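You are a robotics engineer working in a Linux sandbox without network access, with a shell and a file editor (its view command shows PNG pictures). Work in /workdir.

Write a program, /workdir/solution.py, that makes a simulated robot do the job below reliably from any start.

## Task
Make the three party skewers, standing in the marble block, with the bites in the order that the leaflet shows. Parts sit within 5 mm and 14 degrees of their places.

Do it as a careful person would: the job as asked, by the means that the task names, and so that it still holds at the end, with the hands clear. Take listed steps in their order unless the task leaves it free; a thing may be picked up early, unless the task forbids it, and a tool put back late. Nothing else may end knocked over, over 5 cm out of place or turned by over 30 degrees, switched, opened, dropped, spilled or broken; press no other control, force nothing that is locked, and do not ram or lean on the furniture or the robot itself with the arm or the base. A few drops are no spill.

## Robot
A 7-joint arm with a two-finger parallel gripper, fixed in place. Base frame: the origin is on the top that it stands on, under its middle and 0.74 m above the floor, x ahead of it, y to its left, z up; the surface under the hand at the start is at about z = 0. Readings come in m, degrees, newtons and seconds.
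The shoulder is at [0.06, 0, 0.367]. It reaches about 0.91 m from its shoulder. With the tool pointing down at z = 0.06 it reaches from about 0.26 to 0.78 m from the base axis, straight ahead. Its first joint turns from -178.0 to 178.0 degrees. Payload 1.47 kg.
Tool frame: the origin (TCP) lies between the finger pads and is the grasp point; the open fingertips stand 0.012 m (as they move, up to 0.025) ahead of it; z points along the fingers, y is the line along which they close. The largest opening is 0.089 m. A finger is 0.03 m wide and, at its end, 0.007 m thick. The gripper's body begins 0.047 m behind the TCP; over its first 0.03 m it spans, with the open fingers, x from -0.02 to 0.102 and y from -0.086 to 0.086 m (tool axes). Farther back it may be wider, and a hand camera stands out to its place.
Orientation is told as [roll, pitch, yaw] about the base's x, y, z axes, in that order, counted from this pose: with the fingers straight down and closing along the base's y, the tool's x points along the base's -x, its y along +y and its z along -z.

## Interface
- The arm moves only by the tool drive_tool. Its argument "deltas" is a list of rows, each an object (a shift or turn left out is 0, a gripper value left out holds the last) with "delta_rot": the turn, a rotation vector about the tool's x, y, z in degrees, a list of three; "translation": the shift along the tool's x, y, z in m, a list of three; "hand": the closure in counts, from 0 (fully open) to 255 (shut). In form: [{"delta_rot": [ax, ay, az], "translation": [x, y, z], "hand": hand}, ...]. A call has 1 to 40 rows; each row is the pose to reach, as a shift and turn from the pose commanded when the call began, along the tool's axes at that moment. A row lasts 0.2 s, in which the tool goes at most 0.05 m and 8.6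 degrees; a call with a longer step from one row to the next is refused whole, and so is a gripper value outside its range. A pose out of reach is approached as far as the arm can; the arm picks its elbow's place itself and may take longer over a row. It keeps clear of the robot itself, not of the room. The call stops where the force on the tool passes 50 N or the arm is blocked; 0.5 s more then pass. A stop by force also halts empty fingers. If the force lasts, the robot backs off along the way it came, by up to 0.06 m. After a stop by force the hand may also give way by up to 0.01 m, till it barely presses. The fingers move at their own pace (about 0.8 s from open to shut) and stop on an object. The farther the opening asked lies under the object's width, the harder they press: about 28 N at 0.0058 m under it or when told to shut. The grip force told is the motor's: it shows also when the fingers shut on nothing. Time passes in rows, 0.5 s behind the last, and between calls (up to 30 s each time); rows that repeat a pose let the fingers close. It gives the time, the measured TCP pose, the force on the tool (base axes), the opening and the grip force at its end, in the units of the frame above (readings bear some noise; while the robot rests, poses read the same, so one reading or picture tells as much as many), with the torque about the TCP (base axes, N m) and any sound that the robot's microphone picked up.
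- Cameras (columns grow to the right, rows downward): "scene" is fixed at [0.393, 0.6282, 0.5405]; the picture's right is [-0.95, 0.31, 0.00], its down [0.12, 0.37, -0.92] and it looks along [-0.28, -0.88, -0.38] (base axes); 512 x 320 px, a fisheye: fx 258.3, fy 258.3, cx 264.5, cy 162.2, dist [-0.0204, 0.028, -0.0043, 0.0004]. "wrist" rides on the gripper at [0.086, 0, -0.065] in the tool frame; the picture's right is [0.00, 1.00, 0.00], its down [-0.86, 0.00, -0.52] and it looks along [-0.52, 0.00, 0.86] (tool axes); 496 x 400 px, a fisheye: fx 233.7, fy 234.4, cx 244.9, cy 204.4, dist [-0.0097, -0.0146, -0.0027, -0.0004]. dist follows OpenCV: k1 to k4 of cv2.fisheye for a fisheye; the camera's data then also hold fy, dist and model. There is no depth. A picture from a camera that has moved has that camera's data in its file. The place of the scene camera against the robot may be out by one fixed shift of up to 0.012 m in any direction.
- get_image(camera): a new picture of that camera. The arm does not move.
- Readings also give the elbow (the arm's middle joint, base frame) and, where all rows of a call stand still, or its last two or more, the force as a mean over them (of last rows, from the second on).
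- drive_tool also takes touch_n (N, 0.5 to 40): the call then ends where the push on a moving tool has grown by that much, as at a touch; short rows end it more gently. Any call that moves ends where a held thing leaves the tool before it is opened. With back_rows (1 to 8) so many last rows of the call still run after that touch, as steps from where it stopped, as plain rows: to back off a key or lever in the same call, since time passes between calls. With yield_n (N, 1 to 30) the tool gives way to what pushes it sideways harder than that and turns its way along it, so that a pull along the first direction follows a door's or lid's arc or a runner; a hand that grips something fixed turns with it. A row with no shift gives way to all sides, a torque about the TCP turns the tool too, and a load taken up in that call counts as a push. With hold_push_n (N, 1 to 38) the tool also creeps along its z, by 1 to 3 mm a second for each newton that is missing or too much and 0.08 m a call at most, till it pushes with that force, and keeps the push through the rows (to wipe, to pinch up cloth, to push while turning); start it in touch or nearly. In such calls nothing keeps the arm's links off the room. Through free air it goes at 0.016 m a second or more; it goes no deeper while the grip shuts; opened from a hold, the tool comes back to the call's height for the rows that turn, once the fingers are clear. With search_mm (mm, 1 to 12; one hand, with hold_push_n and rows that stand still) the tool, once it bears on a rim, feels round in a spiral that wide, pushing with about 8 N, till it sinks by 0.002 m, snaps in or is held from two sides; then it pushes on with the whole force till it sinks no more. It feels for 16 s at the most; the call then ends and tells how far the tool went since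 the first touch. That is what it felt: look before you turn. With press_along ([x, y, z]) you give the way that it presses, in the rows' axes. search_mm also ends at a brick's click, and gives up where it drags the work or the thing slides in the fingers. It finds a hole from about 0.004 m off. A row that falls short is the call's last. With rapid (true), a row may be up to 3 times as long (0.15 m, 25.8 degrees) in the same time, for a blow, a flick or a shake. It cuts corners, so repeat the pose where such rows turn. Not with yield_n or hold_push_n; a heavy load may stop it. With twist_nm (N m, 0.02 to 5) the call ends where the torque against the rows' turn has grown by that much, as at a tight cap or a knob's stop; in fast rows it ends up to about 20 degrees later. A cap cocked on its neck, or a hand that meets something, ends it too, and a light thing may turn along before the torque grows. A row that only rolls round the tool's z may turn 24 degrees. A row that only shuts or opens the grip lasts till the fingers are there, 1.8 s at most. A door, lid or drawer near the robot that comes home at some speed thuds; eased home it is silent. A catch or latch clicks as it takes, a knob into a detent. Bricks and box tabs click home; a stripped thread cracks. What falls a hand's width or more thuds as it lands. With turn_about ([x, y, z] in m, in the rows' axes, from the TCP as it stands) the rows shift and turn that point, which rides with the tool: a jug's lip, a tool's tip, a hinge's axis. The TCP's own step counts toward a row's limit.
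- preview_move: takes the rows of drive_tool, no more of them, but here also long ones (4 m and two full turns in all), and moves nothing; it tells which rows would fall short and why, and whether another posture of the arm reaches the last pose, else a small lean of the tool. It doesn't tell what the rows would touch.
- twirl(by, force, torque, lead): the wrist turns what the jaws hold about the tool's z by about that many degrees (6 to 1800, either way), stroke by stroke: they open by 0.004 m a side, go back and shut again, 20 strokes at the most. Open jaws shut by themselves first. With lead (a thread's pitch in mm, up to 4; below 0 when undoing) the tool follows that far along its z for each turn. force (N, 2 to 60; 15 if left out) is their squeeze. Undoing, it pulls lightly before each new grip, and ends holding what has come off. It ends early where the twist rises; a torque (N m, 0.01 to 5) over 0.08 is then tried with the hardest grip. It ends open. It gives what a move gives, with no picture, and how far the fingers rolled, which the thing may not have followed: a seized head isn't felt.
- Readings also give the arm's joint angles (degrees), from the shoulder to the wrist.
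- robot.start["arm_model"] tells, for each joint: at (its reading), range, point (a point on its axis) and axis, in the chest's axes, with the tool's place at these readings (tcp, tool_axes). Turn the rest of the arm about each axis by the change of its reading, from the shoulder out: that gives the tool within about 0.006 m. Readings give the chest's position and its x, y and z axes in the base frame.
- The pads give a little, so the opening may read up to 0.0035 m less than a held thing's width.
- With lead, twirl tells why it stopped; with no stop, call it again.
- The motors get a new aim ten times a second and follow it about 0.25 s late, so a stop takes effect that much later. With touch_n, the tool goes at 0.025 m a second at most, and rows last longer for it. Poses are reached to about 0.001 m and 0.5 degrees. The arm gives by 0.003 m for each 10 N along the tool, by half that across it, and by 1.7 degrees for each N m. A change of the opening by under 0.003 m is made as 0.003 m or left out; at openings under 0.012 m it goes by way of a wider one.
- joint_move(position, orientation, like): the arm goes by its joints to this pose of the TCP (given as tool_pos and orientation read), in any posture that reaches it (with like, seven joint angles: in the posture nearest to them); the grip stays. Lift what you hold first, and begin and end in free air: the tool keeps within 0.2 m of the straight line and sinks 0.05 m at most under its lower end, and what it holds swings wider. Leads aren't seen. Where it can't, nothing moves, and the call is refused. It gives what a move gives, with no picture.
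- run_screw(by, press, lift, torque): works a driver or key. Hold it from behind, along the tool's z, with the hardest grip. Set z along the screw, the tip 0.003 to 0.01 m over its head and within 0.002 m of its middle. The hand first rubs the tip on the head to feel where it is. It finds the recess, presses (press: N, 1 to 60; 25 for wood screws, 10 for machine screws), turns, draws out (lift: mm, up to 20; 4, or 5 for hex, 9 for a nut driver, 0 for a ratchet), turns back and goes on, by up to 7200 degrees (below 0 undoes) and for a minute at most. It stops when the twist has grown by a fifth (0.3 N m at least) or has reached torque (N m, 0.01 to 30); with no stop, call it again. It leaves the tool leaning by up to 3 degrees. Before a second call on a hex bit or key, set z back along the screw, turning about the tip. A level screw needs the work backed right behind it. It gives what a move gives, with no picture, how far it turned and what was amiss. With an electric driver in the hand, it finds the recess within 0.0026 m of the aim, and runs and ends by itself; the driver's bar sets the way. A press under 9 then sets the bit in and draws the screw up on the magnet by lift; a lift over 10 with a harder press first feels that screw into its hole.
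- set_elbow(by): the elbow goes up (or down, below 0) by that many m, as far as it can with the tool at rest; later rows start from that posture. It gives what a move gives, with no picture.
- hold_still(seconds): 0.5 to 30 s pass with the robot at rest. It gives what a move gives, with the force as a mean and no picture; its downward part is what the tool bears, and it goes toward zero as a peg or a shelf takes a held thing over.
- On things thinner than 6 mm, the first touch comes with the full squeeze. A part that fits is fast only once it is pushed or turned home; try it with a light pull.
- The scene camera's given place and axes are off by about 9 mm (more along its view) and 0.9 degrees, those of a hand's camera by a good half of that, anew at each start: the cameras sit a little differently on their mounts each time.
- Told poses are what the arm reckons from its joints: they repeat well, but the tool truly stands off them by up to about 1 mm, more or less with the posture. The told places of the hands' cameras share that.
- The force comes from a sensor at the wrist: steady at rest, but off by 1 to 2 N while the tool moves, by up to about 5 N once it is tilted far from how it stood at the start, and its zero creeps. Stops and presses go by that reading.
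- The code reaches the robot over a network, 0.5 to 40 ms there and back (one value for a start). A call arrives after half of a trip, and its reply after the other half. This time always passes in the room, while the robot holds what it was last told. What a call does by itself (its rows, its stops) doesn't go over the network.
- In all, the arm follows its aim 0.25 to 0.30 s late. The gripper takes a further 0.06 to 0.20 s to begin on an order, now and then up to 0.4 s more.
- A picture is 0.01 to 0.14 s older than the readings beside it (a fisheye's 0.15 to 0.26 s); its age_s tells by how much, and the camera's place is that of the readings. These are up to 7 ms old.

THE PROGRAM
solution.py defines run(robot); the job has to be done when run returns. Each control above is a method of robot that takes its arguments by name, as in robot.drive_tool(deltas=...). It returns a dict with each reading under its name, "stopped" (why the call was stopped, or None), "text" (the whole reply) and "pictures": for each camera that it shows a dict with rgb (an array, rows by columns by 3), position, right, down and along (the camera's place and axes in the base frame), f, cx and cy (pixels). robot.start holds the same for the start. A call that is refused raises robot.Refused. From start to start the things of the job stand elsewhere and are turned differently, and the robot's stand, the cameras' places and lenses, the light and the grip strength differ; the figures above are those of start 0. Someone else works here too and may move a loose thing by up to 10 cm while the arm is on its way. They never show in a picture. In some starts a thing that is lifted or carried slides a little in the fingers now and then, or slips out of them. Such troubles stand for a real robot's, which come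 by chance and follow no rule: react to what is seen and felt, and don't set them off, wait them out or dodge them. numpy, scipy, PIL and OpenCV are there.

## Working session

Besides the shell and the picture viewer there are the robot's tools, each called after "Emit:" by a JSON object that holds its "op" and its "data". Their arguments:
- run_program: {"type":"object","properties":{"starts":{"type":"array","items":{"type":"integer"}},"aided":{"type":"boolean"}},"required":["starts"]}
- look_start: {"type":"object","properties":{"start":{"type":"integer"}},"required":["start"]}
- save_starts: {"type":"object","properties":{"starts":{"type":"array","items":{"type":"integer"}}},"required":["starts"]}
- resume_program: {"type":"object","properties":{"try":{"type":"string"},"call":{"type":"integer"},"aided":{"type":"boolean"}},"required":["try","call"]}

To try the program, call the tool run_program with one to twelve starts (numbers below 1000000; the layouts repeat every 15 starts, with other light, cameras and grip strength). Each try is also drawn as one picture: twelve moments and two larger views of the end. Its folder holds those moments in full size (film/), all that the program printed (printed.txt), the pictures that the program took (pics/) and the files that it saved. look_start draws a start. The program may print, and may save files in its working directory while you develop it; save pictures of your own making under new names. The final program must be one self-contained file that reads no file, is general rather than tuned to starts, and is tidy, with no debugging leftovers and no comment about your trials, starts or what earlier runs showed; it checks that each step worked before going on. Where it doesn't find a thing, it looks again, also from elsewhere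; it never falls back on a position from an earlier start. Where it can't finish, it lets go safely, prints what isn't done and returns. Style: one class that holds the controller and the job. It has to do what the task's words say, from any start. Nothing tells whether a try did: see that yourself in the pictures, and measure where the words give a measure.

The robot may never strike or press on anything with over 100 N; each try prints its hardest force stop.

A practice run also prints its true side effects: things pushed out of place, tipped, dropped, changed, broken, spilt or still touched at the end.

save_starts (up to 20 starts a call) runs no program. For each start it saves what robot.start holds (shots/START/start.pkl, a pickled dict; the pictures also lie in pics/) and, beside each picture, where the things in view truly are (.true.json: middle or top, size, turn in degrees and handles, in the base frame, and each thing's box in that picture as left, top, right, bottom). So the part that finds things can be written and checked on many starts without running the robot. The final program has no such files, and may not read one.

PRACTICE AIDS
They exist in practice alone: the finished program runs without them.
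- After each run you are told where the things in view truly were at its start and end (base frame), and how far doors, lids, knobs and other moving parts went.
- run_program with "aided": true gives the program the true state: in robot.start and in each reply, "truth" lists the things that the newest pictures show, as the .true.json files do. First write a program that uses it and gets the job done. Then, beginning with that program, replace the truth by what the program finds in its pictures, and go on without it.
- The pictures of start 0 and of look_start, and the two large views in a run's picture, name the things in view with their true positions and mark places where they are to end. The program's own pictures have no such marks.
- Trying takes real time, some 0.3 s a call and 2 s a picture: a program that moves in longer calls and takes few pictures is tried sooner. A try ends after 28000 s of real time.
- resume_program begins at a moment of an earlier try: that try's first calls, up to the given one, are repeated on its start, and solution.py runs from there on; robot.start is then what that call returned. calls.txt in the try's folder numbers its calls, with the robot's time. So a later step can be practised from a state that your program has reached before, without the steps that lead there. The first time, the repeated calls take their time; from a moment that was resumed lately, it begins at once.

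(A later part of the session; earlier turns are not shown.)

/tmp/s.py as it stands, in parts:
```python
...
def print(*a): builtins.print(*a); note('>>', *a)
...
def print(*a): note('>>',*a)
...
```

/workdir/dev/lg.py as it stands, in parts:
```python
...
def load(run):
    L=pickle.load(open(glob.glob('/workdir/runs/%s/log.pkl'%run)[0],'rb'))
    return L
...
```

Emit:
{"op": "run_program", "data": {"starts": [40,3,21,2,14,26,37,49], "aided": true}}

```text
start 40: the program ran to its end; ended at 267 s after 200 calls; force stops 0; side effects: none; picture: runs/060_start40/film.png
truly, at the start (base frame, m): marble block middle [0.437, -0.067, 0.016], turned -51.0 degrees; party pick middle [0.301, 0.238, 0.074], turned -48.0 degrees; cucumber chunk middle [0.214, 0.08, 0.012], turned -48.0 degrees; mozzarella pearl middle [0.61, -0.267, 0.015], turned -46.0 degrees; pierced tomato middle [0.656, -0.315, 0.016], turned -46.0 degrees; queen olive middle [0.565, -0.219, 0.015], turned -46.0 degrees; party pick middle [0.341, 0.193, 0.074], turned -48.0 degrees; salami chunk middle [0.258, 0.031, 0.012], turned -48.0 degrees; cheddar cube middle [0.17, 0.129, 0.014], turned -48.0 degrees; cucumber chunk middle [0.322, 0.088, 0.012], turned -48.0 degrees; pierced tomato middle [0.63, -0.157, 0.016], turned -46.0 degrees; party pick middle [0.381, 0.149, 0.074], turned -48.0 degrees; cheddar cube middle [0.278, 0.137, 0.014], turned -48.0 degrees; salami chunk middle [0.234, 0.186, 0.012], turned -48.0 degrees; mozzarella pearl middle [0.721, -0.253, 0.015], turned -46.0 degrees; queen olive middle [0.675, -0.205, 0.015], turned -46.0 degrees
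truly, at the end (base frame, m): marble block middle [0.437, -0.067, 0.016], turned -51.0 degrees; party pick middle [0.301, 0.238, 0.074], turned -48.0 degrees; cucumber chunk middle [0.214, 0.08, 0.012], turned -48.0 degrees; mozzarella pearl middle [0.61, -0.267, 0.015], turned -46.0 degrees; pierced tomato middle [0.656, -0.315, 0.016], turned -46.0 degrees; queen olive middle [0.565, -0.219, 0.015], turned -46.0 degrees; party pick middle [0.341, 0.193, 0.074], turned -48.0 degrees; salami chunk middle [0.258, 0.031, 0.012], turned -48.0 degrees; cheddar cube middle [0.17, 0.129, 0.014], turned -48.0 degrees; cucumber chunk middle [0.322, 0.088, 0.012], turned -48.0 degrees; pierced tomato middle [0.63, -0.157, 0.016], turned -46.0 degrees; party pick middle [0.381, 0.149, 0.074], turned -48.0 degrees; cheddar cube middle [0.278, 0.137, 0.014], turned -48.0 degrees; salami chunk middle [0.234, 0.186, 0.012], turned -48.0 degrees; mozzarella pearl middle [0.721, -0.253, 0.015], turned -46.0 degrees; queen olive middle [0.675, -0.205, 0.015], turned -46.0 degrees

start 3: the program ran to its end; ended at 284 s after 192 calls; force stops 0; side effects: none; picture: runs/060_start3/film.png
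truly, at the start (base frame, m): marble block middle [0.439, 0.077, 0.016], turned -141.0 degrees; party pick middle [0.74, 0.205, 0.074], turned -145.0 degrees; cucumber chunk middle [0.594, 0.31, 0.012], turned -145.0 degrees; mozzarella pearl middle [0.249, -0.095, 0.015], turned -134.0 degrees; pierced tomato middle [0.203, -0.142, 0.016], turned -134.0 degrees; queen olive middle [0.295, -0.047, 0.015], turned -134.0 degrees; party pick middle [0.69, 0.171, 0.074], turned -145.0 degrees; salami chunk middle [0.539, 0.273, 0.012], turned -145.0 degrees; cheddar cube middle [0.648, 0.348, 0.014], turned -145.0 degrees; cucumber chunk middle [0.588, 0.203, 0.012], turned -145.0 degrees; pierced tomato middle [0.359, -0.11, 0.016], turned -134.0 degrees; party pick middle [0.641, 0.136, 0.074], turned -145.0 degrees; cheddar cube middle [0.642, 0.24, 0.014], turned -145.0 degrees; salami chunk middle [0.696, 0.278, 0.012], turned -145.0 degrees; mozzarella pearl middle [0.267, -0.205, 0.015], turned -134.0 degrees; queen olive middle [0.313, -0.157, 0.015], turned -134.0 degrees
truly, at the end (base frame, m): marble block middle [0.439, 0.077, 0.016], turned -141.0 degrees; party pick middle [0.74, 0.205, 0.074], turned -145.0 degrees; cucumber chunk middle [0.594, 0.31, 0.012], turned -145.0 degrees; mozzarella pearl middle [0.249, -0.095, 0.015], turned -134.0 degrees; pierced tomato middle [0.203, -0.142, 0.016], turned -134.0 degrees; queen olive middle [0.271, 0.004, 0.015], turned -135.0 degrees; party pick middle [0.69, 0.171, 0.074], turned -145.0 degrees; salami chunk middle [0.539, 0.273, 0.012], turned -145.0 degrees; cheddar cube middle [0.648, 0.348, 0.014], turned -145.0 degrees; cucumber chunk middle [0.588, 0.203, 0.012], turned -145.0 degrees; pierced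 tomato middle [0.359, -0.11, 0.016], turned -134.0 degrees; party pick middle [0.641, 0.136, 0.074], turned -145.0 degrees; cheddar cube middle [0.642, 0.24, 0.014], turned -145.0 degrees; salami chunk middle [0.696, 0.278, 0.012], turned -145.0 degrees; mozzarella pearl middle [0.267, -0.205, 0.015], turned -134.0 degrees; queen olive middle [0.313, -0.157, 0.015], turned -134.0 degrees

start 21: the program ran to its end; ended at 284 s after 200 calls; force stops 0; side effects: none; picture: runs/060_start21/film.png
truly, at the start (base frame, m): marble block middle [0.456, 0.28, 0.016], turned -7.0 degrees; party pick middle [0.142, 0.394, 0.074], turned 2.0 degrees; cucumber chunk middle [0.206, 0.225, 0.012], turned 2.0 degrees; mozzarella pearl middle [0.701, 0.24, 0.015], turned -3.0 degrees; pierced tomato middle [0.767, 0.237, 0.016], turned -3.0 degrees; queen olive middle [0.635, 0.244, 0.015], turned -3.0 degrees; party pick middle [0.201, 0.395, 0.074], turned 2.0 degrees; salami chunk middle [0.272, 0.227, 0.012], turned 2.0 degrees; cheddar cube middle [0.14, 0.224, 0.014], turned 2.0 degrees; cucumber chunk middle [0.27, 0.312, 0.012], turned 2.0 degrees; pierced tomato middle [0.64, 0.334, 0.016], turned -3.0 degrees; party pick middle [0.261, 0.397, 0.074], turned 2.0 degrees; cheddar cube middle [0.204, 0.31, 0.014], turned 2.0 degrees; salami chunk middle [0.138, 0.309, 0.012], turned 2.0 degrees; mozzarella pearl middle [0.772, 0.327, 0.015], turned -3.0 degrees; queen olive middle [0.706, 0.33, 0.015], turned -3.0 degrees
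truly, at the end (base frame, m): marble block middle [0.456, 0.28, 0.016], turned -7.0 degrees; party pick middle [0.142, 0.394, 0.074], turned 2.0 degrees; cucumber chunk middle [0.206, 0.225, 0.012], turned 2.0 degrees; mozzarella pearl middle [0.701, 0.24, 0.015], turned -3.0 degrees; pierced tomato middle [0.767, 0.237, 0.016], turned -3.0 degrees; queen olive middle [0.635, 0.244, 0.015], turned -3.0 degrees; party pick middle [0.201, 0.395, 0.074], turned 2.0 degrees; salami chunk middle [0.272, 0.227, 0.012], turned 2.0 degrees; cheddar cube middle [0.14, 0.224, 0.014], turned 2.0 degrees; cucumber chunk middle [0.27, 0.312, 0.012], turned 2.0 degrees; pierced tomato middle [0.64, 0.334, 0.016], turned -3.0 degrees; party pick middle [0.261, 0.397, 0.074], turned 2.0 degrees; cheddar cube middle [0.204, 0.31, 0.014], turned 2.0 degrees; salami chunk middle [0.138, 0.309, 0.012], turned 2.0 degrees; mozzarella pearl middle [0.772, 0.327, 0.015], turned -3.0 degrees; queen olive middle [0.706, 0.33, 0.015], turned -3.0 degrees

start 2: the program ran to its end; ended at 277 s after 199 calls; force stops 0; side effects: none; picture: runs/060_start2/film.png
truly, at the start (base frame, m): marble block middle [0.415, -0.055, 0.016], turned -35.0 degrees; party pick middle [0.308, 0.259, 0.074], turned -45.0 degrees; cucumber chunk middle [0.231, 0.096, 0.012], turned -45.0 degrees; mozzarella pearl middle [0.598, -0.26, 0.015], turned -41.0 degrees; pierced tomato middle [0.648, -0.304, 0.016], turned -41.0 degrees; queen olive middle [0.549, -0.216, 0.015], turned -41.0 degrees; party pick middle [0.351, 0.216, 0.074], turned -45.0 degrees; salami chunk middle [0.277, 0.049, 0.012], turned -45.0 degrees; cheddar cube middle [0.184, 0.143, 0.014], turned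 -45.0 degrees; cucumber chunk middle [0.337, 0.11, 0.012], turned -45.0 degrees; pierced tomato middle [0.609, -0.149, 0.016], turned -41.0 degrees; party pick middle [0.393, 0.174, 0.074], turned -45.0 degrees; cheddar cube middle [0.291, 0.156, 0.014], turned -45.0 degrees; salami chunk middle [0.244, 0.203, 0.012], turned -45.0 degrees; mozzarella pearl middle [0.707, -0.236, 0.015], turned -41.0 degrees; queen olive middle [0.658, -0.192, 0.015], turned -41.0 degrees
truly, at the end (base frame, m): marble block middle [0.415, -0.055, 0.016], turned -35.0 degrees; cucumber chunk middle [0.231, 0.096, 0.012], turned -45.0 degrees; mozzarella pearl middle [0.598, -0.26, 0.015], turned -41.0 degrees; pierced tomato middle [0.648, -0.304, 0.016], turned -41.0 degrees; queen olive middle [0.549, -0.216, 0.015], turned -41.0 degrees; party pick middle [0.351, 0.216, 0.074], turned -45.0 degrees; salami chunk middle [0.277, 0.049, 0.012], turned -45.0 degrees; cheddar cube middle [0.184, 0.143, 0.014], turned -45.0 degrees; cucumber chunk middle [0.337, 0.11, 0.012], turned -45.0 degrees; pierced tomato middle [0.609, -0.149, 0.016], turned -41.0 degrees; party pick middle [0.393, 0.174, 0.074], turned -45.0 degrees; cheddar cube middle [0.291, 0.156, 0.014], turned -45.0 degrees; salami chunk middle [0.244, 0.203, 0.012], turned -45.0 degrees; mozzarella pearl middle [0.708, -0.236, 0.015], turned -41.0 degrees; queen olive middle [0.658, -0.192, 0.015], turned -41.0 degrees; bite tray middle [0.628, -0.226, 0.006], turned -41.0 degrees

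start 14: the program ran to its end; ended at 272 s after 199 calls; force stops 0; side effects: none; picture: runs/060_start14/film.png
truly, at the start (base frame, m): marble block middle [0.46, -0.087, 0.016], turned -59.0 degrees; party pick middle [0.323, 0.221, 0.074], turned -48.0 degrees; cucumber chunk middle [0.238, 0.062, 0.012], turned -48.0 degrees; mozzarella pearl middle [0.629, -0.293, 0.015], turned -52.0 degrees; pierced tomato middle [0.67, -0.345, 0.016], turned -52.0 degrees; queen olive middle [0.589, -0.241, 0.015], turned -52.0 degrees; party pick middle [0.364, 0.176, 0.074], turned -48.0 degrees; salami chunk middle [0.283, 0.013, 0.012], turned -48.0 degrees; cheddar cube middle [0.194, 0.11, 0.014], turned -48.0 degrees; cucumber chunk middle [0.345, 0.07, 0.012], turned -48.0 degrees; pierced tomato middle [0.66, -0.186, 0.016], turned -52.0 degrees; party pick middle [0.404, 0.132, 0.074], turned -48.0 degrees; cheddar cube middle [0.301, 0.119, 0.014], turned -48.0 degrees; salami chunk middle [0.256, 0.168, 0.012], turned -48.0 degrees; mozzarella pearl middle [0.741, -0.29, 0.015], turned -52.0 degrees; queen olive middle [0.701, -0.238, 0.015], turned -52.0 degrees
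truly, at the end (base frame, m): marble block middle [0.46, -0.087, 0.016], turned -59.0 degrees; party pick middle [0.323, 0.221, 0.074], turned -48.0 degrees; cucumber chunk middle [0.238, 0.062, 0.012], turned -48.0 degrees; mozzarella pearl middle [0.629, -0.293, 0.015], turned -52.0 degrees; pierced tomato middle [0.67, -0.345, 0.016], turned -52.0 degrees; queen olive middle [0.589, -0.241, 0.015], turned -52.0 degrees; party pick middle [0.364, 0.176, 0.074], turned -48.0 degrees; salami chunk middle [0.283, 0.013, 0.012], turned -48.0 degrees; cheddar cube middle [0.194, 0.11, 0.014], turned -48.0 degrees; cucumber chunk middle [0.345, 0.07, 0.012], turned -48.0 degrees; pierced tomato middle [0.66, -0.186, 0.016], turned -52.0 degrees; party pick middle [0.404, 0.132, 0.074], turned -48.0 degrees; cheddar cube middle [0.301, 0.119, 0.014], turned -48.0 degrees; salami chunk middle [0.256, 0.168, 0.012], turned -48.0 degrees; mozzarella pearl middle [0.741, -0.29, 0.015], turned -52.0 degrees; queen olive middle [0.701, -0.238, 0.015], turned -52.0 degrees

start 26: the program ran to its end; ended at 278 s after 199 calls; force stops 0; side effects: none; picture: runs/060_start26/film.png
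truly, at the start (base frame, m): marble block middle [0.472, -0.086, 0.016], turned -57.0 degrees; party pick middle [0.309, 0.223, 0.074], turned -40.0 degrees; cucumber chunk middle [0.246, 0.054, 0.012], turned -40.0 degrees; mozzarella pearl middle [0.644, -0.282, 0.015], turned -45.0 degrees; pierced tomato middle [0.691, -0.329, 0.016], turned -45.0 degrees; queen olive middle [0.598, -0.235, 0.015], turned -45.0 degrees; party pick middle [0.355, 0.185, 0.074], turned -40.0 degrees; salami chunk middle [0.296, 0.012, 0.012], turned -40.0 degrees; cheddar cube middle [0.195, 0.097, 0.014], turned -40.0 degrees; cucumber chunk middle [0.351, 0.077, 0.012], turned -40.0 degrees; pierced tomato middle [0.661, -0.172, 0.016], turned -45.0 degrees; party pick middle [0.401, 0.146, 0.074], turned -40.0 degrees; cheddar cube middle [0.3, 0.119, 0.014], turned -40.0 degrees; salami chunk middle [0.25, 0.162, 0.012], turned -40.0 degrees; mozzarella pearl middle [0.754, -0.265, 0.015], turned -45.0 degrees; queen olive middle [0.708, -0.218, 0.015], turned -45.0 degrees
truly, at the end (base frame, m): marble block middle [0.472, -0.086, 0.016], turned -57.0 degrees; party pick middle [0.309, 0.223, 0.074], turned -40.0 degrees; cucumber chunk middle [0.246, 0.054, 0.012], turned -40.0 degrees; mozzarella pearl middle [0.644, -0.282, 0.015], turned -45.0 degrees; pierced tomato middle [0.691, -0.329, 0.016], turned -45.0 degrees; queen olive middle [0.598, -0.235, 0.015], turned -45.0 degrees; party pick middle [0.355, 0.185, 0.074], turned -40.0 degrees; salami chunk middle [0.296, 0.012, 0.012], turned -40.0 degrees; cheddar cube middle [0.195, 0.097, 0.014], turned -40.0 degrees; cucumber chunk middle [0.351, 0.077, 0.012], turned -40.0 degrees; pierced tomato middle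 [0.661, -0.172, 0.016], turned -45.0 degrees; party pick middle [0.401, 0.146, 0.074], turned -40.0 degrees; cheddar cube middle [0.3, 0.119, 0.014], turned -40.0 degrees; salami chunk middle [0.25, 0.162, 0.012], turned -40.0 degrees; mozzarella pearl middle [0.754, -0.265, 0.015], turned -45.0 degrees; queen olive middle [0.708, -0.218, 0.015], turned -45.0 degrees

start 37: the program ran to its end; ended at 277 s after 201 calls; force stops 0; side effects: none; picture: runs/060_start37/film.png
truly, at the start (base frame, m): marble block middle [0.422, -0.053, 0.016], turned -43.0 degrees; party pick middle [0.295, 0.265, 0.074], turned -43.0 degrees; cucumber chunk middle [0.222, 0.1, 0.012], turned -43.0 degrees; mozzarella pearl middle [0.609, -0.247, 0.015], turned -45.0 degrees; pierced tomato middle [0.655, -0.293, 0.016], turned -45.0 degrees; queen olive middle [0.562, -0.2, 0.015], turned -45.0 degrees; party pick middle [0.338, 0.224, 0.074], turned -43.0 degrees; salami chunk middle [0.27, 0.055, 0.012], turned -43.0 degrees; cheddar cube middle [0.174, 0.146, 0.014], turned -43.0 degrees; cucumber chunk middle [0.328, 0.117, 0.012], turned -43.0 degrees; pierced tomato middle [0.626, -0.136, 0.016], turned -45.0 degrees; party pick middle [0.382, 0.183, 0.074], turned -43.0 degrees; cheddar cube middle [0.28, 0.162, 0.014], turned -43.0 degrees; salami chunk middle [0.232, 0.207, 0.012], turned -43.0 degrees; mozzarella pearl middle [0.719, -0.23, 0.015], turned -45.0 degrees; queen olive middle [0.672, -0.183, 0.015], turned -45.0 degrees
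truly, at the end (base frame, m): marble block middle [0.422, -0.053, 0.016], turned -43.0 degrees; party pick middle [0.295, 0.265, 0.074], turned -43.0 degrees; cucumber chunk middle [0.222, 0.1, 0.012], turned -43.0 degrees; mozzarella pearl middle [0.609, -0.247, 0.015], turned -45.0 degrees; pierced tomato middle [0.656, -0.293, 0.016], turned -45.0 degrees; queen olive middle [0.562, -0.2, 0.015], turned -45.0 degrees; party pick middle [0.338, 0.224, 0.074], turned -43.0 degrees; salami chunk middle [0.27, 0.055, 0.012], turned -43.0 degrees; cheddar cube middle [0.174, 0.146, 0.014], turned -43.0 degrees; cucumber chunk middle [0.328, 0.117, 0.012], turned -43.0 degrees; pierced tomato middle [0.626, -0.136, 0.016], turned -45.0 degrees; party pick middle [0.382, 0.183, 0.074], turned -43.0 degrees; cheddar cube middle [0.28, 0.162, 0.014], turned -43.0 degrees; salami chunk middle [0.232, 0.207, 0.012], turned -43.0 degrees; mozzarella pearl middle [0.719, -0.23, 0.015], turned -45.0 degrees; queen olive middle [0.672, -0.183, 0.015], turned -45.0 degrees

start 49: the program ran to its end; ended at 284 s after 200 calls; force stops 0; side effects: none; picture: runs/060_start49/film.png
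truly, at the start (base frame, m): marble block middle [0.452, -0.052, 0.016], turned -73.0 degrees; party pick middle [0.296, 0.246, 0.074], turned -40.0 degrees; cucumber chunk middle [0.232, 0.077, 0.012], turned -40.0 degrees; mozzarella pearl middle [0.606, -0.273, 0.015], turned -40.0 degrees; pierced tomato middle [0.656, -0.316, 0.016], turned -40.0 degrees; queen olive middle [0.555, -0.231, 0.015], turned -40.0 degrees; party pick middle [0.342, 0.207, 0.074], turned -40.0 degrees; salami chunk middle [0.283, 0.035, 0.012], turned -40.0 degrees; cheddar cube middle [0.182, 0.12, 0.014], turned -40.0 degrees; cucumber chunk middle [0.337, 0.1, 0.012], turned -40.0 degrees; pierced tomato middle [0.614, -0.162, 0.016], turned -40.0 degrees; party pick middle [0.388, 0.169, 0.074], turned -40.0 degrees; cheddar cube middle [0.287, 0.142, 0.014], turned -40.0 degrees; salami chunk middle [0.236, 0.185, 0.012], turned -40.0 degrees; mozzarella pearl middle [0.714, -0.247, 0.015], turned -40.0 degrees; queen olive middle [0.664, -0.205, 0.015], turned -40.0 degrees
truly, at the end (base frame, m): marble block middle [0.452, -0.052, 0.016], turned -73.0 degrees; party pick middle [0.296, 0.246, 0.074], turned -40.0 degrees; cucumber chunk middle [0.232, 0.077, 0.012], turned -40.0 degrees; mozzarella pearl middle [0.606, -0.273, 0.015], turned -40.0 degrees; pierced tomato middle [0.656, -0.316, 0.016], turned -40.0 degrees; queen olive middle [0.555, -0.231, 0.015], turned -40.0 degrees; party pick middle [0.342, 0.207, 0.074], turned -40.0 degrees; salami chunk middle [0.283, 0.035, 0.012], turned -40.0 degrees; cheddar cube middle [0.182, 0.12, 0.014], turned -40.0 degrees; cucumber chunk middle [0.337, 0.1, 0.012], turned -40.0 degrees; pierced tomato middle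 [0.614, -0.162, 0.016], turned -40.0 degrees; party pick middle [0.388, 0.169, 0.074], turned -40.0 degrees; cheddar cube middle [0.287, 0.142, 0.014], turned -40.0 degrees; salami chunk middle [0.236, 0.185, 0.012], turned -40.0 degrees; mozzarella pearl middle [0.714, -0.247, 0.015], turned -40.0 degrees; queen olive middle [0.664, -0.205, 0.015], turned -40.0 degrees
```

```bash
cd /workdir/dev; for d in ../runs/060_*; do echo "== $d"; grep "GAP\|>>\|Trace" $d/out.txt | grep -v tested | cut -c1-140; done
```

```text
== ../runs/060_start14
GAP salami lean -20 r 0.29 reach 0.2 gap 3.0 2.4 fz 0.3 zfit -0.4
GAP cucumber lean 30 r 0.35 reach 0.1 gap 3.2 2.3 fz 0.6 zfit -1.2
GAP tomato lean 30 r 0.68 reach -0.2 gap 2.8 2.3 fz 0.5 zfit -1.5
GAP mozzarella lean 30 r 0.69 reach 0.3 gap 2.9 2.1 fz 0.6 zfit -1.0
GAP mozzarella lean 30 r 0.79 reach 0.3 gap 2.9 2.2 fz 0.3 zfit -0.1
GAP olive lean 30 r 0.63 reach -0.1 gap 2.2 1.9 fz 0.3 zfit -1.0
GAP tomato lean 30 r 0.68 reach 0.2 gap 2.9 2.2 fz 0.5 zfit -3.3
== ../runs/060_start2
GAP salami lean -20 r 0.28 reach 0.2 gap 3.1 2.2 fz 0.7 zfit 0.0
GAP cucumber lean 30 r 0.36 reach 0.5 gap 3.5 2.6 fz 0.5 zfit -0.9
GAP tomato lean 30 r 0.62 reach -0.2 gap 2.9 2.2 fz 0.8 zfit -2.1
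GAP mozzarella lean 30 r 0.65 reach 0.3 gap 2.9 2.3 fz 0.5 zfit 0.5
GAP mozzarella lean 30 r 0.74 reach 0.3 gap 2.9 2.2 fz 0.7 zfit 0.3
GAP olive lean 30 r 0.59 reach -0.2 gap 2.6 1.9 fz 0.2 zfit -0.5
GAP tomato lean 30 r 0.62 reach 0.3 gap 2.9 2.3 fz 0.7 zfit -3.1
== ../runs/060_start21
GAP salami lean 30 r 0.36 reach 0.4 gap 2.8 2.1 fz 0.4 zfit -0.9
GAP cucumber lean 30 r 0.41 reach 0.0 gap 3.1 2.3 fz 0.4 zfit -3.4
GAP tomato lean 30 r 0.72 reach 0.0 gap 2.1 1.3 fz 0.5 zfit -0.8
GAP mozzarella lean 30 r 0.74 reach -0.4 gap 2.0 1.6 fz 0.6 zfit -0.4
GAP mozzarella lean 30 r 0.83 reach 0.2 gap 2.0 1.1 fz 0.6 zfit 1.5
GAP olive lean 30 r 0.68 reach -0.4 gap 1.5 1.0 fz 0.3 zfit -0.2
GAP tomato lean 30 r 0.72 reach 0.1 gap 2.3 1.6 fz 0.4 zfit -0.9
== ../runs/060_start26
GAP salami lean -20 r 0.30 reach 0.1 gap 3.0 2.0 fz -0.1 zfit 0.1
GAP cucumber lean 30 r 0.36 reach 0.3 gap 3.4 2.4 fz 0.0 zfit -0.5
GAP tomato lean 30 r 0.68 reach 0.0 gap 2.7 2.1 fz 0.3 zfit -0.5
GAP mozzarella lean 30 r 0.70 reach -0.1 gap 2.7 1.9 fz 0.2 zfit -0.2
GAP mozzarella lean 30 r 0.80 reach -0.4 gap 2.6 1.9 fz 0.1 zfit 0.6
GAP olive lean 30 r 0.64 reach 0.1 gap 2.2 1.6 fz -0.1 zfit -1.2
GAP tomato lean 30 r 0.68 reach -0.4 gap 2.7 1.9 fz 0.2 zfit -2.1
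== ../runs/060_start3
GAP salami lean 30 r 0.60 reach -0.6 gap 4.3 3.5 fz 0.8 zfit -1.4
GAP cucumber lean 30 r 0.61 reach -0.3 gap 4.9 4.0 fz 0.3 zfit -0.6
GAP tomato lean 30 r 0.38 reach -0.6 gap 3.4 2.7 fz -0.1 zfit -0.4
GAP mozzarella lean -30 r 0.27 reach -0.3 gap 3.2 2.5 fz 1.0 zfit 0.7
GAP mozzarella lean 30 r 0.34 reach -0.5 gap 3.4 2.6 fz 0.1 zfit 0.0
>> Setback: the olive is not where it was
GAP tomato lean 30 r 0.38 reach -0.6 gap 3.1 2.8 fz -0.3 zfit -0.2
== ../runs/060_start37
GAP salami lean -20 r 0.28 reach 0.3 gap 3.1 2.3 fz -0.2 zfit -0.8
GAP cucumber lean 30 r 0.35 reach 0.6 gap 3.3 2.4 fz -0.8 zfit -1.3
GAP tomato lean 30 r 0.64 reach 0.0 gap 3.2 2.3 fz 1.1 zfit -0.6
GAP mozzarella lean 30 r 0.65 reach -0.1 gap 3.1 2.3 fz 1.5 zfit -0.0
GAP mozzarella lean 30 r 0.75 reach 0.4 gap 3.2 2.3 fz 0.9 zfit 0.6
GAP olive lean 30 r 0.59 reach -0.3 gap 2.3 1.8 fz 1.7 zfit -1.2
GAP tomato lean 30 r 0.64 reach 0.0 gap 2.9 2.4 fz 1.0 zfit -2.1
== ../runs/060_start40
GAP salami lean -30 r 0.26 reach -0.2 gap 2.3 1.5 fz 0.6 zfit -0.6
GAP cucumber lean 30 r 0.34 reach -0.1 gap 2.5 1.6 fz 1.0 zfit -1.3
GAP tomato lean 30 r 0.65 reach -0.1 gap 0.9 0.3 fz -0.5 zfit -0.7
GAP mozzarella lean 30 r 0.66 reach 0.0 gap 0.8 0.1 fz 0.1 zfit 0.4
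GAP mozzarella lean 30 r 0.76 reach -0.3 gap 0.4 -0.3 fz -0.1 zfit 1.6
GAP olive lean 30 r 0.60 reach 0.0 gap 0.3 -0.1 fz 0.5 zfit -0.2
GAP tomato lean 30 r 0.65 reach 0.1 gap 0.9 0.2 fz -0.4 zfit -1.2
== ../runs/060_start49
GAP salami lean -20 r 0.29 reach 0.1 gap 3.7 2.9 fz 0.6 zfit -0.4
GAP cucumber lean 20 r 0.35 reach -0.3 gap 4.2 3.2 fz 0.7 zfit -2.2
GAP tomato lean 30 r 0.63 reach 0.1 gap 4.3 3.8 fz -0.6 zfit -2.9
GAP mozzarella lean 30 r 0.66 reach -0.1 gap 4.2 3.6 fz -0.4 zfit -1.3
GAP mozzarella lean 30 r 0.75 reach 0.2 gap 4.2 3.6 fz -0.7 zfit -0.4
GAP olive lean 30 r 0.60 reach -0.2 gap 3.6 3.2 fz -0.8 zfit -2.8
GAP tomato lean 30 r 0.63 reach 0.2 gap 4.2 3.7 fz 0.0 zfit -3.0
```

```bash
cd /workdir/dev; grep -B8 "KIND tomato\|KIND olive\|KIND mozz" ../runs/057_start3/out.txt | grep "look\|KIND\|plan" | cut -c1-150; python - <<'E'
import re
for s,runs in (('3',None),('40',None),('21',None)):
    c=[l.split() for l in open('/workdir/runs/057_start%s/calls.txt'%s)]
    c=[(int(x[0]),float(x[1]),x[3]) for x in c if x[0].isdigit()]
    out=[(c[i][0],round(c[i][1]-c[i-1][1],1)) for i in range(1,len(c)-1) if c[i][2]=='drive_tool' and c[i+1][2]=='hold_still' and c[i-1][2]=='drive_tool' and not 0.85<c[i][1]-c[i-1][1]<1.25]
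    print(s,out)
E
```

```text
  plan tomato [ 0.3583 -0.1098  0.0155] (30, 'lean 30', array([-7. ,  0. , 18.4]), 4.2)
  look 22 take call 535 t 649.9 J [  1.  20.  -4. 139. -29.  46. 156.]
  look 23 take call 538 t 654.2 J [ -2.  28.  -6. 140. -36.  37. 161.]
KIND tomato lean 30
  plan mozzarella [ 0.2476 -0.0936  0.015 ] (-30, 'lean -30', array([ 7.,  0., 19.]), 5.6)
  look 25 take call 697 t 837.2 J [ -7.   9.  -0. 156. -26.  43. -13.]
  look 26 take call 700 t 841.5 J [ -7.  20.  -6. 158. -37.  31.  -6.]
KIND mozzarella lean -30
  plan olive [ 0.2937 -0.0469  0.0145] (-20, 'lean -20', array([ 4.8,  0. , 19.5]), 5.8)
  look 28 take call 754 t 906.3 J [ -7.   6.   5. 157. -19.  36. -16.]
  look 29 take call 757 t 910.7 J [ -0.  18.  -6. 158. -26.  22. -10.]
KIND olive lean -20
3 [(112, 1.7), (118, 1.7), (124, 1.7), (127, 1.7), (130, 1.7), (133, 1.7), (136, 1.5), (139, 1.7), (157, 1.9), (160, 1.7), (163, 1.7), (172, 1.7), (250, 1.3), (271, 1.7), (274, 1.7), (277, 1.7), (280, 1.7), (283, 1.7), (304, 1.8), (310, 1.5), (313, 1.7), (316, 1.7), (319, 1.7), (322, 1.8), (325, 1.9), (328, 1.8), (331, 1.7), (334, 1.8), (349, 1.4), (397, 1.7), (403, 1.8), (451, 1.7), (472, 1.7), (475, 1.7), (478, 1.7), (484, 1.7), (487, 1.7), (490, 1.7), (493, 1.7), (499, 1.8), (502, 2.0), (505, 1.7), (508, 1.7), (514, 1.7), (517, 1.9), (520, 1.9), (523, 1.9), (542, 1.9), (581, 1.4), (593, 1.9), (644, 1.4), (656, 1.6), (674, 1.7), (677, 1.7), (680, 1.7), (683, 1.7), (686, 1.8), (731, 1.8), (782, 1.9), (842, 1.4), (854, 1.7), (869, 1.7), (872, 1.7), (875, 1.7), (878, 1.7), (884, 1.4), (893, 1.7), (896, 1.7), (899, 1.7), (902, 1.7), (905, 1.7)]
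40 [(110, 1.6), (155, 1.6), (158, 1.6), (161, 1.6), (164, 1.7), (167, 1.7), (170, 1.7), (176, 1.7), (179, 1.7), (191, 1.3), (245, 1.3), (266, 1.4), (320, 1.3), (332, 1.7), (335, 1.7), (338, 1.7), (341, 1.6), (344, 1.7), (411, 1.7), (501, 1.7), (516, 1.3), (594, 1.9), (639, 1.6)]
21 [(101, 1.6), (110, 1.4), (122, 1.8), (128, 1.8), (131, 1.7), (134, 1.8), (155, 1.8), (170, 1.5), (176, 1.9), (182, 2.0), (302, 1.8), (305, 1.8), (308, 1.7), (317, 1.7), (332, 1.8), (335, 1.7), (338, 1.7), (341, 1.8), (344, 1.8), (443, 1.7), (464, 1.8), (467, 1.8), (470, 1.7), (473, 1.7), (476, 1.8), (479, 1.7), (482, 2.1), (488, 1.8), (497, 1.8), (500, 1.7), (503, 2.0), (506, 2.1), (512, 1.4), (605, 1.6), (617, 1.6), (656, 1.7), (671, 1.7), (677, 2.1), (680, 1.7), (683, 1.7), (743, 1.8), (761, 2.1), (818, 1.7), (824, 1.7), (833, 1.7), (836, 1.7), (839, 1.8), (842, 2.0), (845, 1.7), (935, 1.6), (938, 1.7), (941, 1.7), (947, 1.8), (965, 1.7), (983, 1.8), (989, 1.8), (992, 1.8), (998, 1.8), (1001, 1.7), (1004, 1.8), (1007, 1.7)]
```

```bash
cd /workdir/dev; cat > x_dent.py <<'E'
import numpy as np, pickle
def run(robot):
    LOG=[]
    def op(w): return robot.drive_tool(deltas=[{'hand':int(round(255*(1-w/0.0887)))}])
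    def trial(tag,w):
        o=op(0.042); t=o['clock']; r=op(w); h=robot.hold_still(seconds=0.5)
        LOG.append((tag,w*1e3,r['clock']-t,r['grip_width']*1e3,r['gripper_force'],h['grip_width']*1e3,h['gripper_force'],o['grip_width']*1e3,h['ft_force'][2])); return h
    for w,n in ((0.0229,150),(0.0245,150)):
        for k in range(n): h=trial('a',w)
        print(h['tool_pos'],h['ft_force'])
    op(0.042); pickle.dump(LOG,open('g.pkl','wb'))
E
cp x_dent.py ../solution.py
cat > t_g.py <<'E'
import pickle,sys,glob,itertools,numpy as np
for f in sorted(glob.glob('/workdir/runs/%s*/g.pkl'%sys.argv[1])):
  L=pickle.load(open(f,'rb')); print(f)
  for key,g in itertools.groupby(L,lambda l:l[:2]):
    g=np.array([l[2:] for l in g]); m=np.median(g,0)
    odd=[(i,*np.round(x,1).tolist()) for i,x in enumerate(g) if abs(x[2]-x[4])>2.5 or abs(x[1]-x[3])>0.7 or x[2]>m[2]+5 or x[0]>m[0]+0.55]
    print(key[0],'%.1f'%key[1],len(g),'dur',np.percentile(g[:,0],[0,50,90,100]).round(1),'open',np.percentile(g[:,3],[0,50,100]).round(1),'F',np.percentile(g[:,4],[0,50,100]).round(1),len(odd),odd[:int(sys.argv[2]) if len(sys.argv)>2 else 8])
E
```

```text
(no output)
```

Emit:
{"op": "resume_program", "data": {"try": "057_start3", "call": 538}}

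```text
start 3: the program ran to its end; ended at 1681 s after 901 calls; force stops 0; side effects: none; picture: runs/061_start3/film.png
truly, at the start (base frame, m): marble block middle [0.439, 0.077, 0.016], turned -141.0 degrees; party pick middle [0.74, 0.205, 0.074], turned -145.0 degrees; cucumber chunk middle [0.594, 0.31, 0.012], turned -145.0 degrees; mozzarella pearl middle [0.249, -0.095, 0.015], turned -134.0 degrees; pierced tomato middle [0.203, -0.142, 0.016], turned -134.0 degrees; queen olive middle [0.295, -0.047, 0.015], turned -134.0 degrees; party pick middle [0.69, 0.171, 0.074], turned -145.0 degrees; salami chunk middle [0.539, 0.273, 0.012], turned -145.0 degrees; cheddar cube middle [0.648, 0.348, 0.014], turned -145.0 degrees; cucumber chunk middle [0.588, 0.203, 0.012], turned -145.0 degrees; pierced tomato middle [0.359, -0.11, 0.016], turned -134.0 degrees; party pick middle [0.641, 0.136, 0.074], turned -145.0 degrees; cheddar cube middle [0.642, 0.24, 0.014], turned -145.0 degrees; salami chunk middle [0.696, 0.278, 0.012], turned -145.0 degrees; mozzarella pearl middle [0.267, -0.205, 0.015], turned -134.0 degrees; queen olive middle [0.313, -0.157, 0.015], turned -134.0 degrees
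truly, at the end (base frame, m): marble block middle [0.439, 0.077, 0.016], turned -141.0 degrees; party pick middle [0.74, 0.205, 0.074], turned -145.0 degrees; cucumber chunk middle [0.594, 0.31, 0.012], turned -145.0 degrees; mozzarella pearl middle [0.249, -0.095, 0.015], turned -134.0 degrees; pierced tomato middle [0.203, -0.142, 0.016], turned -134.0 degrees; queen olive middle [0.295, -0.048, 0.015], turned -134.0 degrees; party pick middle [0.69, 0.171, 0.074], turned -145.0 degrees; salami chunk middle [0.539, 0.273, 0.012], turned -144.0 degrees; cheddar cube middle [0.648, 0.348, 0.014], turned -145.0 degrees; cucumber chunk middle [0.59, 0.205, 0.012], turned -137.0 degrees; pierced tomato middle [0.352, -0.116, 0.016], turned -115.0 degrees; party pick middle [0.641, 0.136, 0.074], turned -145.0 degrees; cheddar cube middle [0.641, 0.241, 0.014], turned -146.0 degrees; salami chunk middle [0.669, 0.307, 0.012], turned -153.0 degrees; mozzarella pearl middle [0.267, -0.205, 0.015], turned -134.0 degrees; queen olive middle [0.313, -0.158, 0.015], turned -134.0 degrees
[0.3605, -0.1072, 0.035] [0.8, 1.4, 0.0]
[0.3604, -0.1077, 0.0344] [0.6, 1.6, -0.2]
```

```bash
cd /workdir/dev; python t_g.py 061 20; python t_g.py 059 20; python t_g.py 058 20
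```

```text
/workdir/runs/061_start3/g.pkl
a 22.9 150 dur [0.9 1.2 1.7 2.1] open [26. 26. 26.] F [5.1 6.9 8.4] 6 [(41, 2.1, 26.0, 7.0, 26.0, 7.5, 42.4, 0.5), (88, 1.8, 26.0, 6.9, 26.0, 7.1, 42.4, -0.1), (112, 1.8, 26.0, 7.2, 26.0, 7.5, 42.4, 0.0), (124, 1.9, 26.0, 7.4, 26.0, 7.9, 42.4, -0.2), (129, 1.8, 26.0, 7.1, 26.0, 7.4, 42.4, 0.2), (138, 1.8, 26.0, 7.6, 26.0, 6.8, 42.4, 0.0)]
a 24.5 150 dur [0.9 1.2 1.2 2.1] open [23.9 26.5 26.5] F [0.  3.6 5.7] 2 [(99, 2.1, 26.0, 4.9, 26.0, 4.7, 42.0, -0.2), (126, 2.0, 23.9, 0.1, 23.9, 0.1, 42.0, 0.0)]
/workdir/runs/059_start40/g.pkl
a 21.7 80 dur [1.1 1.1 1.2 1.3] open [25.6 25.6 25.6] F [7.6 8.2 9. ] 0 []
a 22.7 80 dur [0.9 1.1 1.2 1.6] open [25.6 25.6 26. ] F [5.  5.8 8. ] 0 []
a 23.7 60 dur [0.9 1.1 1.2 1.4] open [24.4 24.8 26. ] F [2.4 3.2 5.7] 0 []
a 24.7 60 dur [0.9 1.1 1.2 1.4] open [24.8 25.2 25.2] F [0.  0.9 1.8] 0 []
/workdir/runs/058_start40/g.pkl
a 21.7 50 dur [0.9 1.1 1.2 1.9] open [20.9 22.  25.6] F [ 0.   0.2 21.6] 3 [(0, 1.1, 25.6, 8.1, 25.6, 8.1), (1, 1.1, 25.6, 8.2, 25.6, 8.0), (2, 1.9, 23.9, 4.2, 20.9, 21.6)]
a 21.0 50 dur [0.9 1.1 1.2 1.4] open [19.6 21.1 21.6] F [ 0.   0.1 11.5] 1 [(27, 1.1, 19.6, 11.6, 19.6, 11.5)]
a 22.7 50 dur [0.9 1.1 1.2 1.2] open [22.  22.  23.2] F [0.  0.1 0.5] 0 []
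a 23.7 30 dur [0.9 1.1 1.2 1.4] open [23.2 23.9 23.9] F [0.  0.  0.4] 0 []
a 24.7 30 dur [0.9 1.1 1.2 1.2] open [23.9 25.2 25.2] F [0.  0.  0.1] 0 []
b 21.7 40 dur [0.9 1.1 1.2 1.2] open [21.6 22.  22. ] F [0.  0.  0.6] 0 []
b 21.0 40 dur [0.9 1.1 1.2 1.6] open [20.9 21.1 21.6] F [0.  0.1 0.9] 0 []
b 20.3 40 dur [0.9 1.1 1.2 1.5] open [20.4 20.9 20.9] F [0.1 1.  2.3] 0 []
b 19.6 40 dur [0.9 1.1 1.2 1.4] open [19.6 19.6 20.4] F [0.  0.1 3. ] 1 [(4, 1.1, 20.0, 10.1, 19.6, 0.7)]
b 18.9 40 dur [1.1 1.1 1.2 1.5] open [18.3 19.2 19.6] F [0.3 1.1 7.7] 1 [(5, 1.3, 18.3, 7.5, 18.3, 7.7)]
b 18.2 40 dur [0.9 1.1 1.2 1.6] open [18.1 18.3 18.3] F [0.  0.1 1. ] 0 []
```

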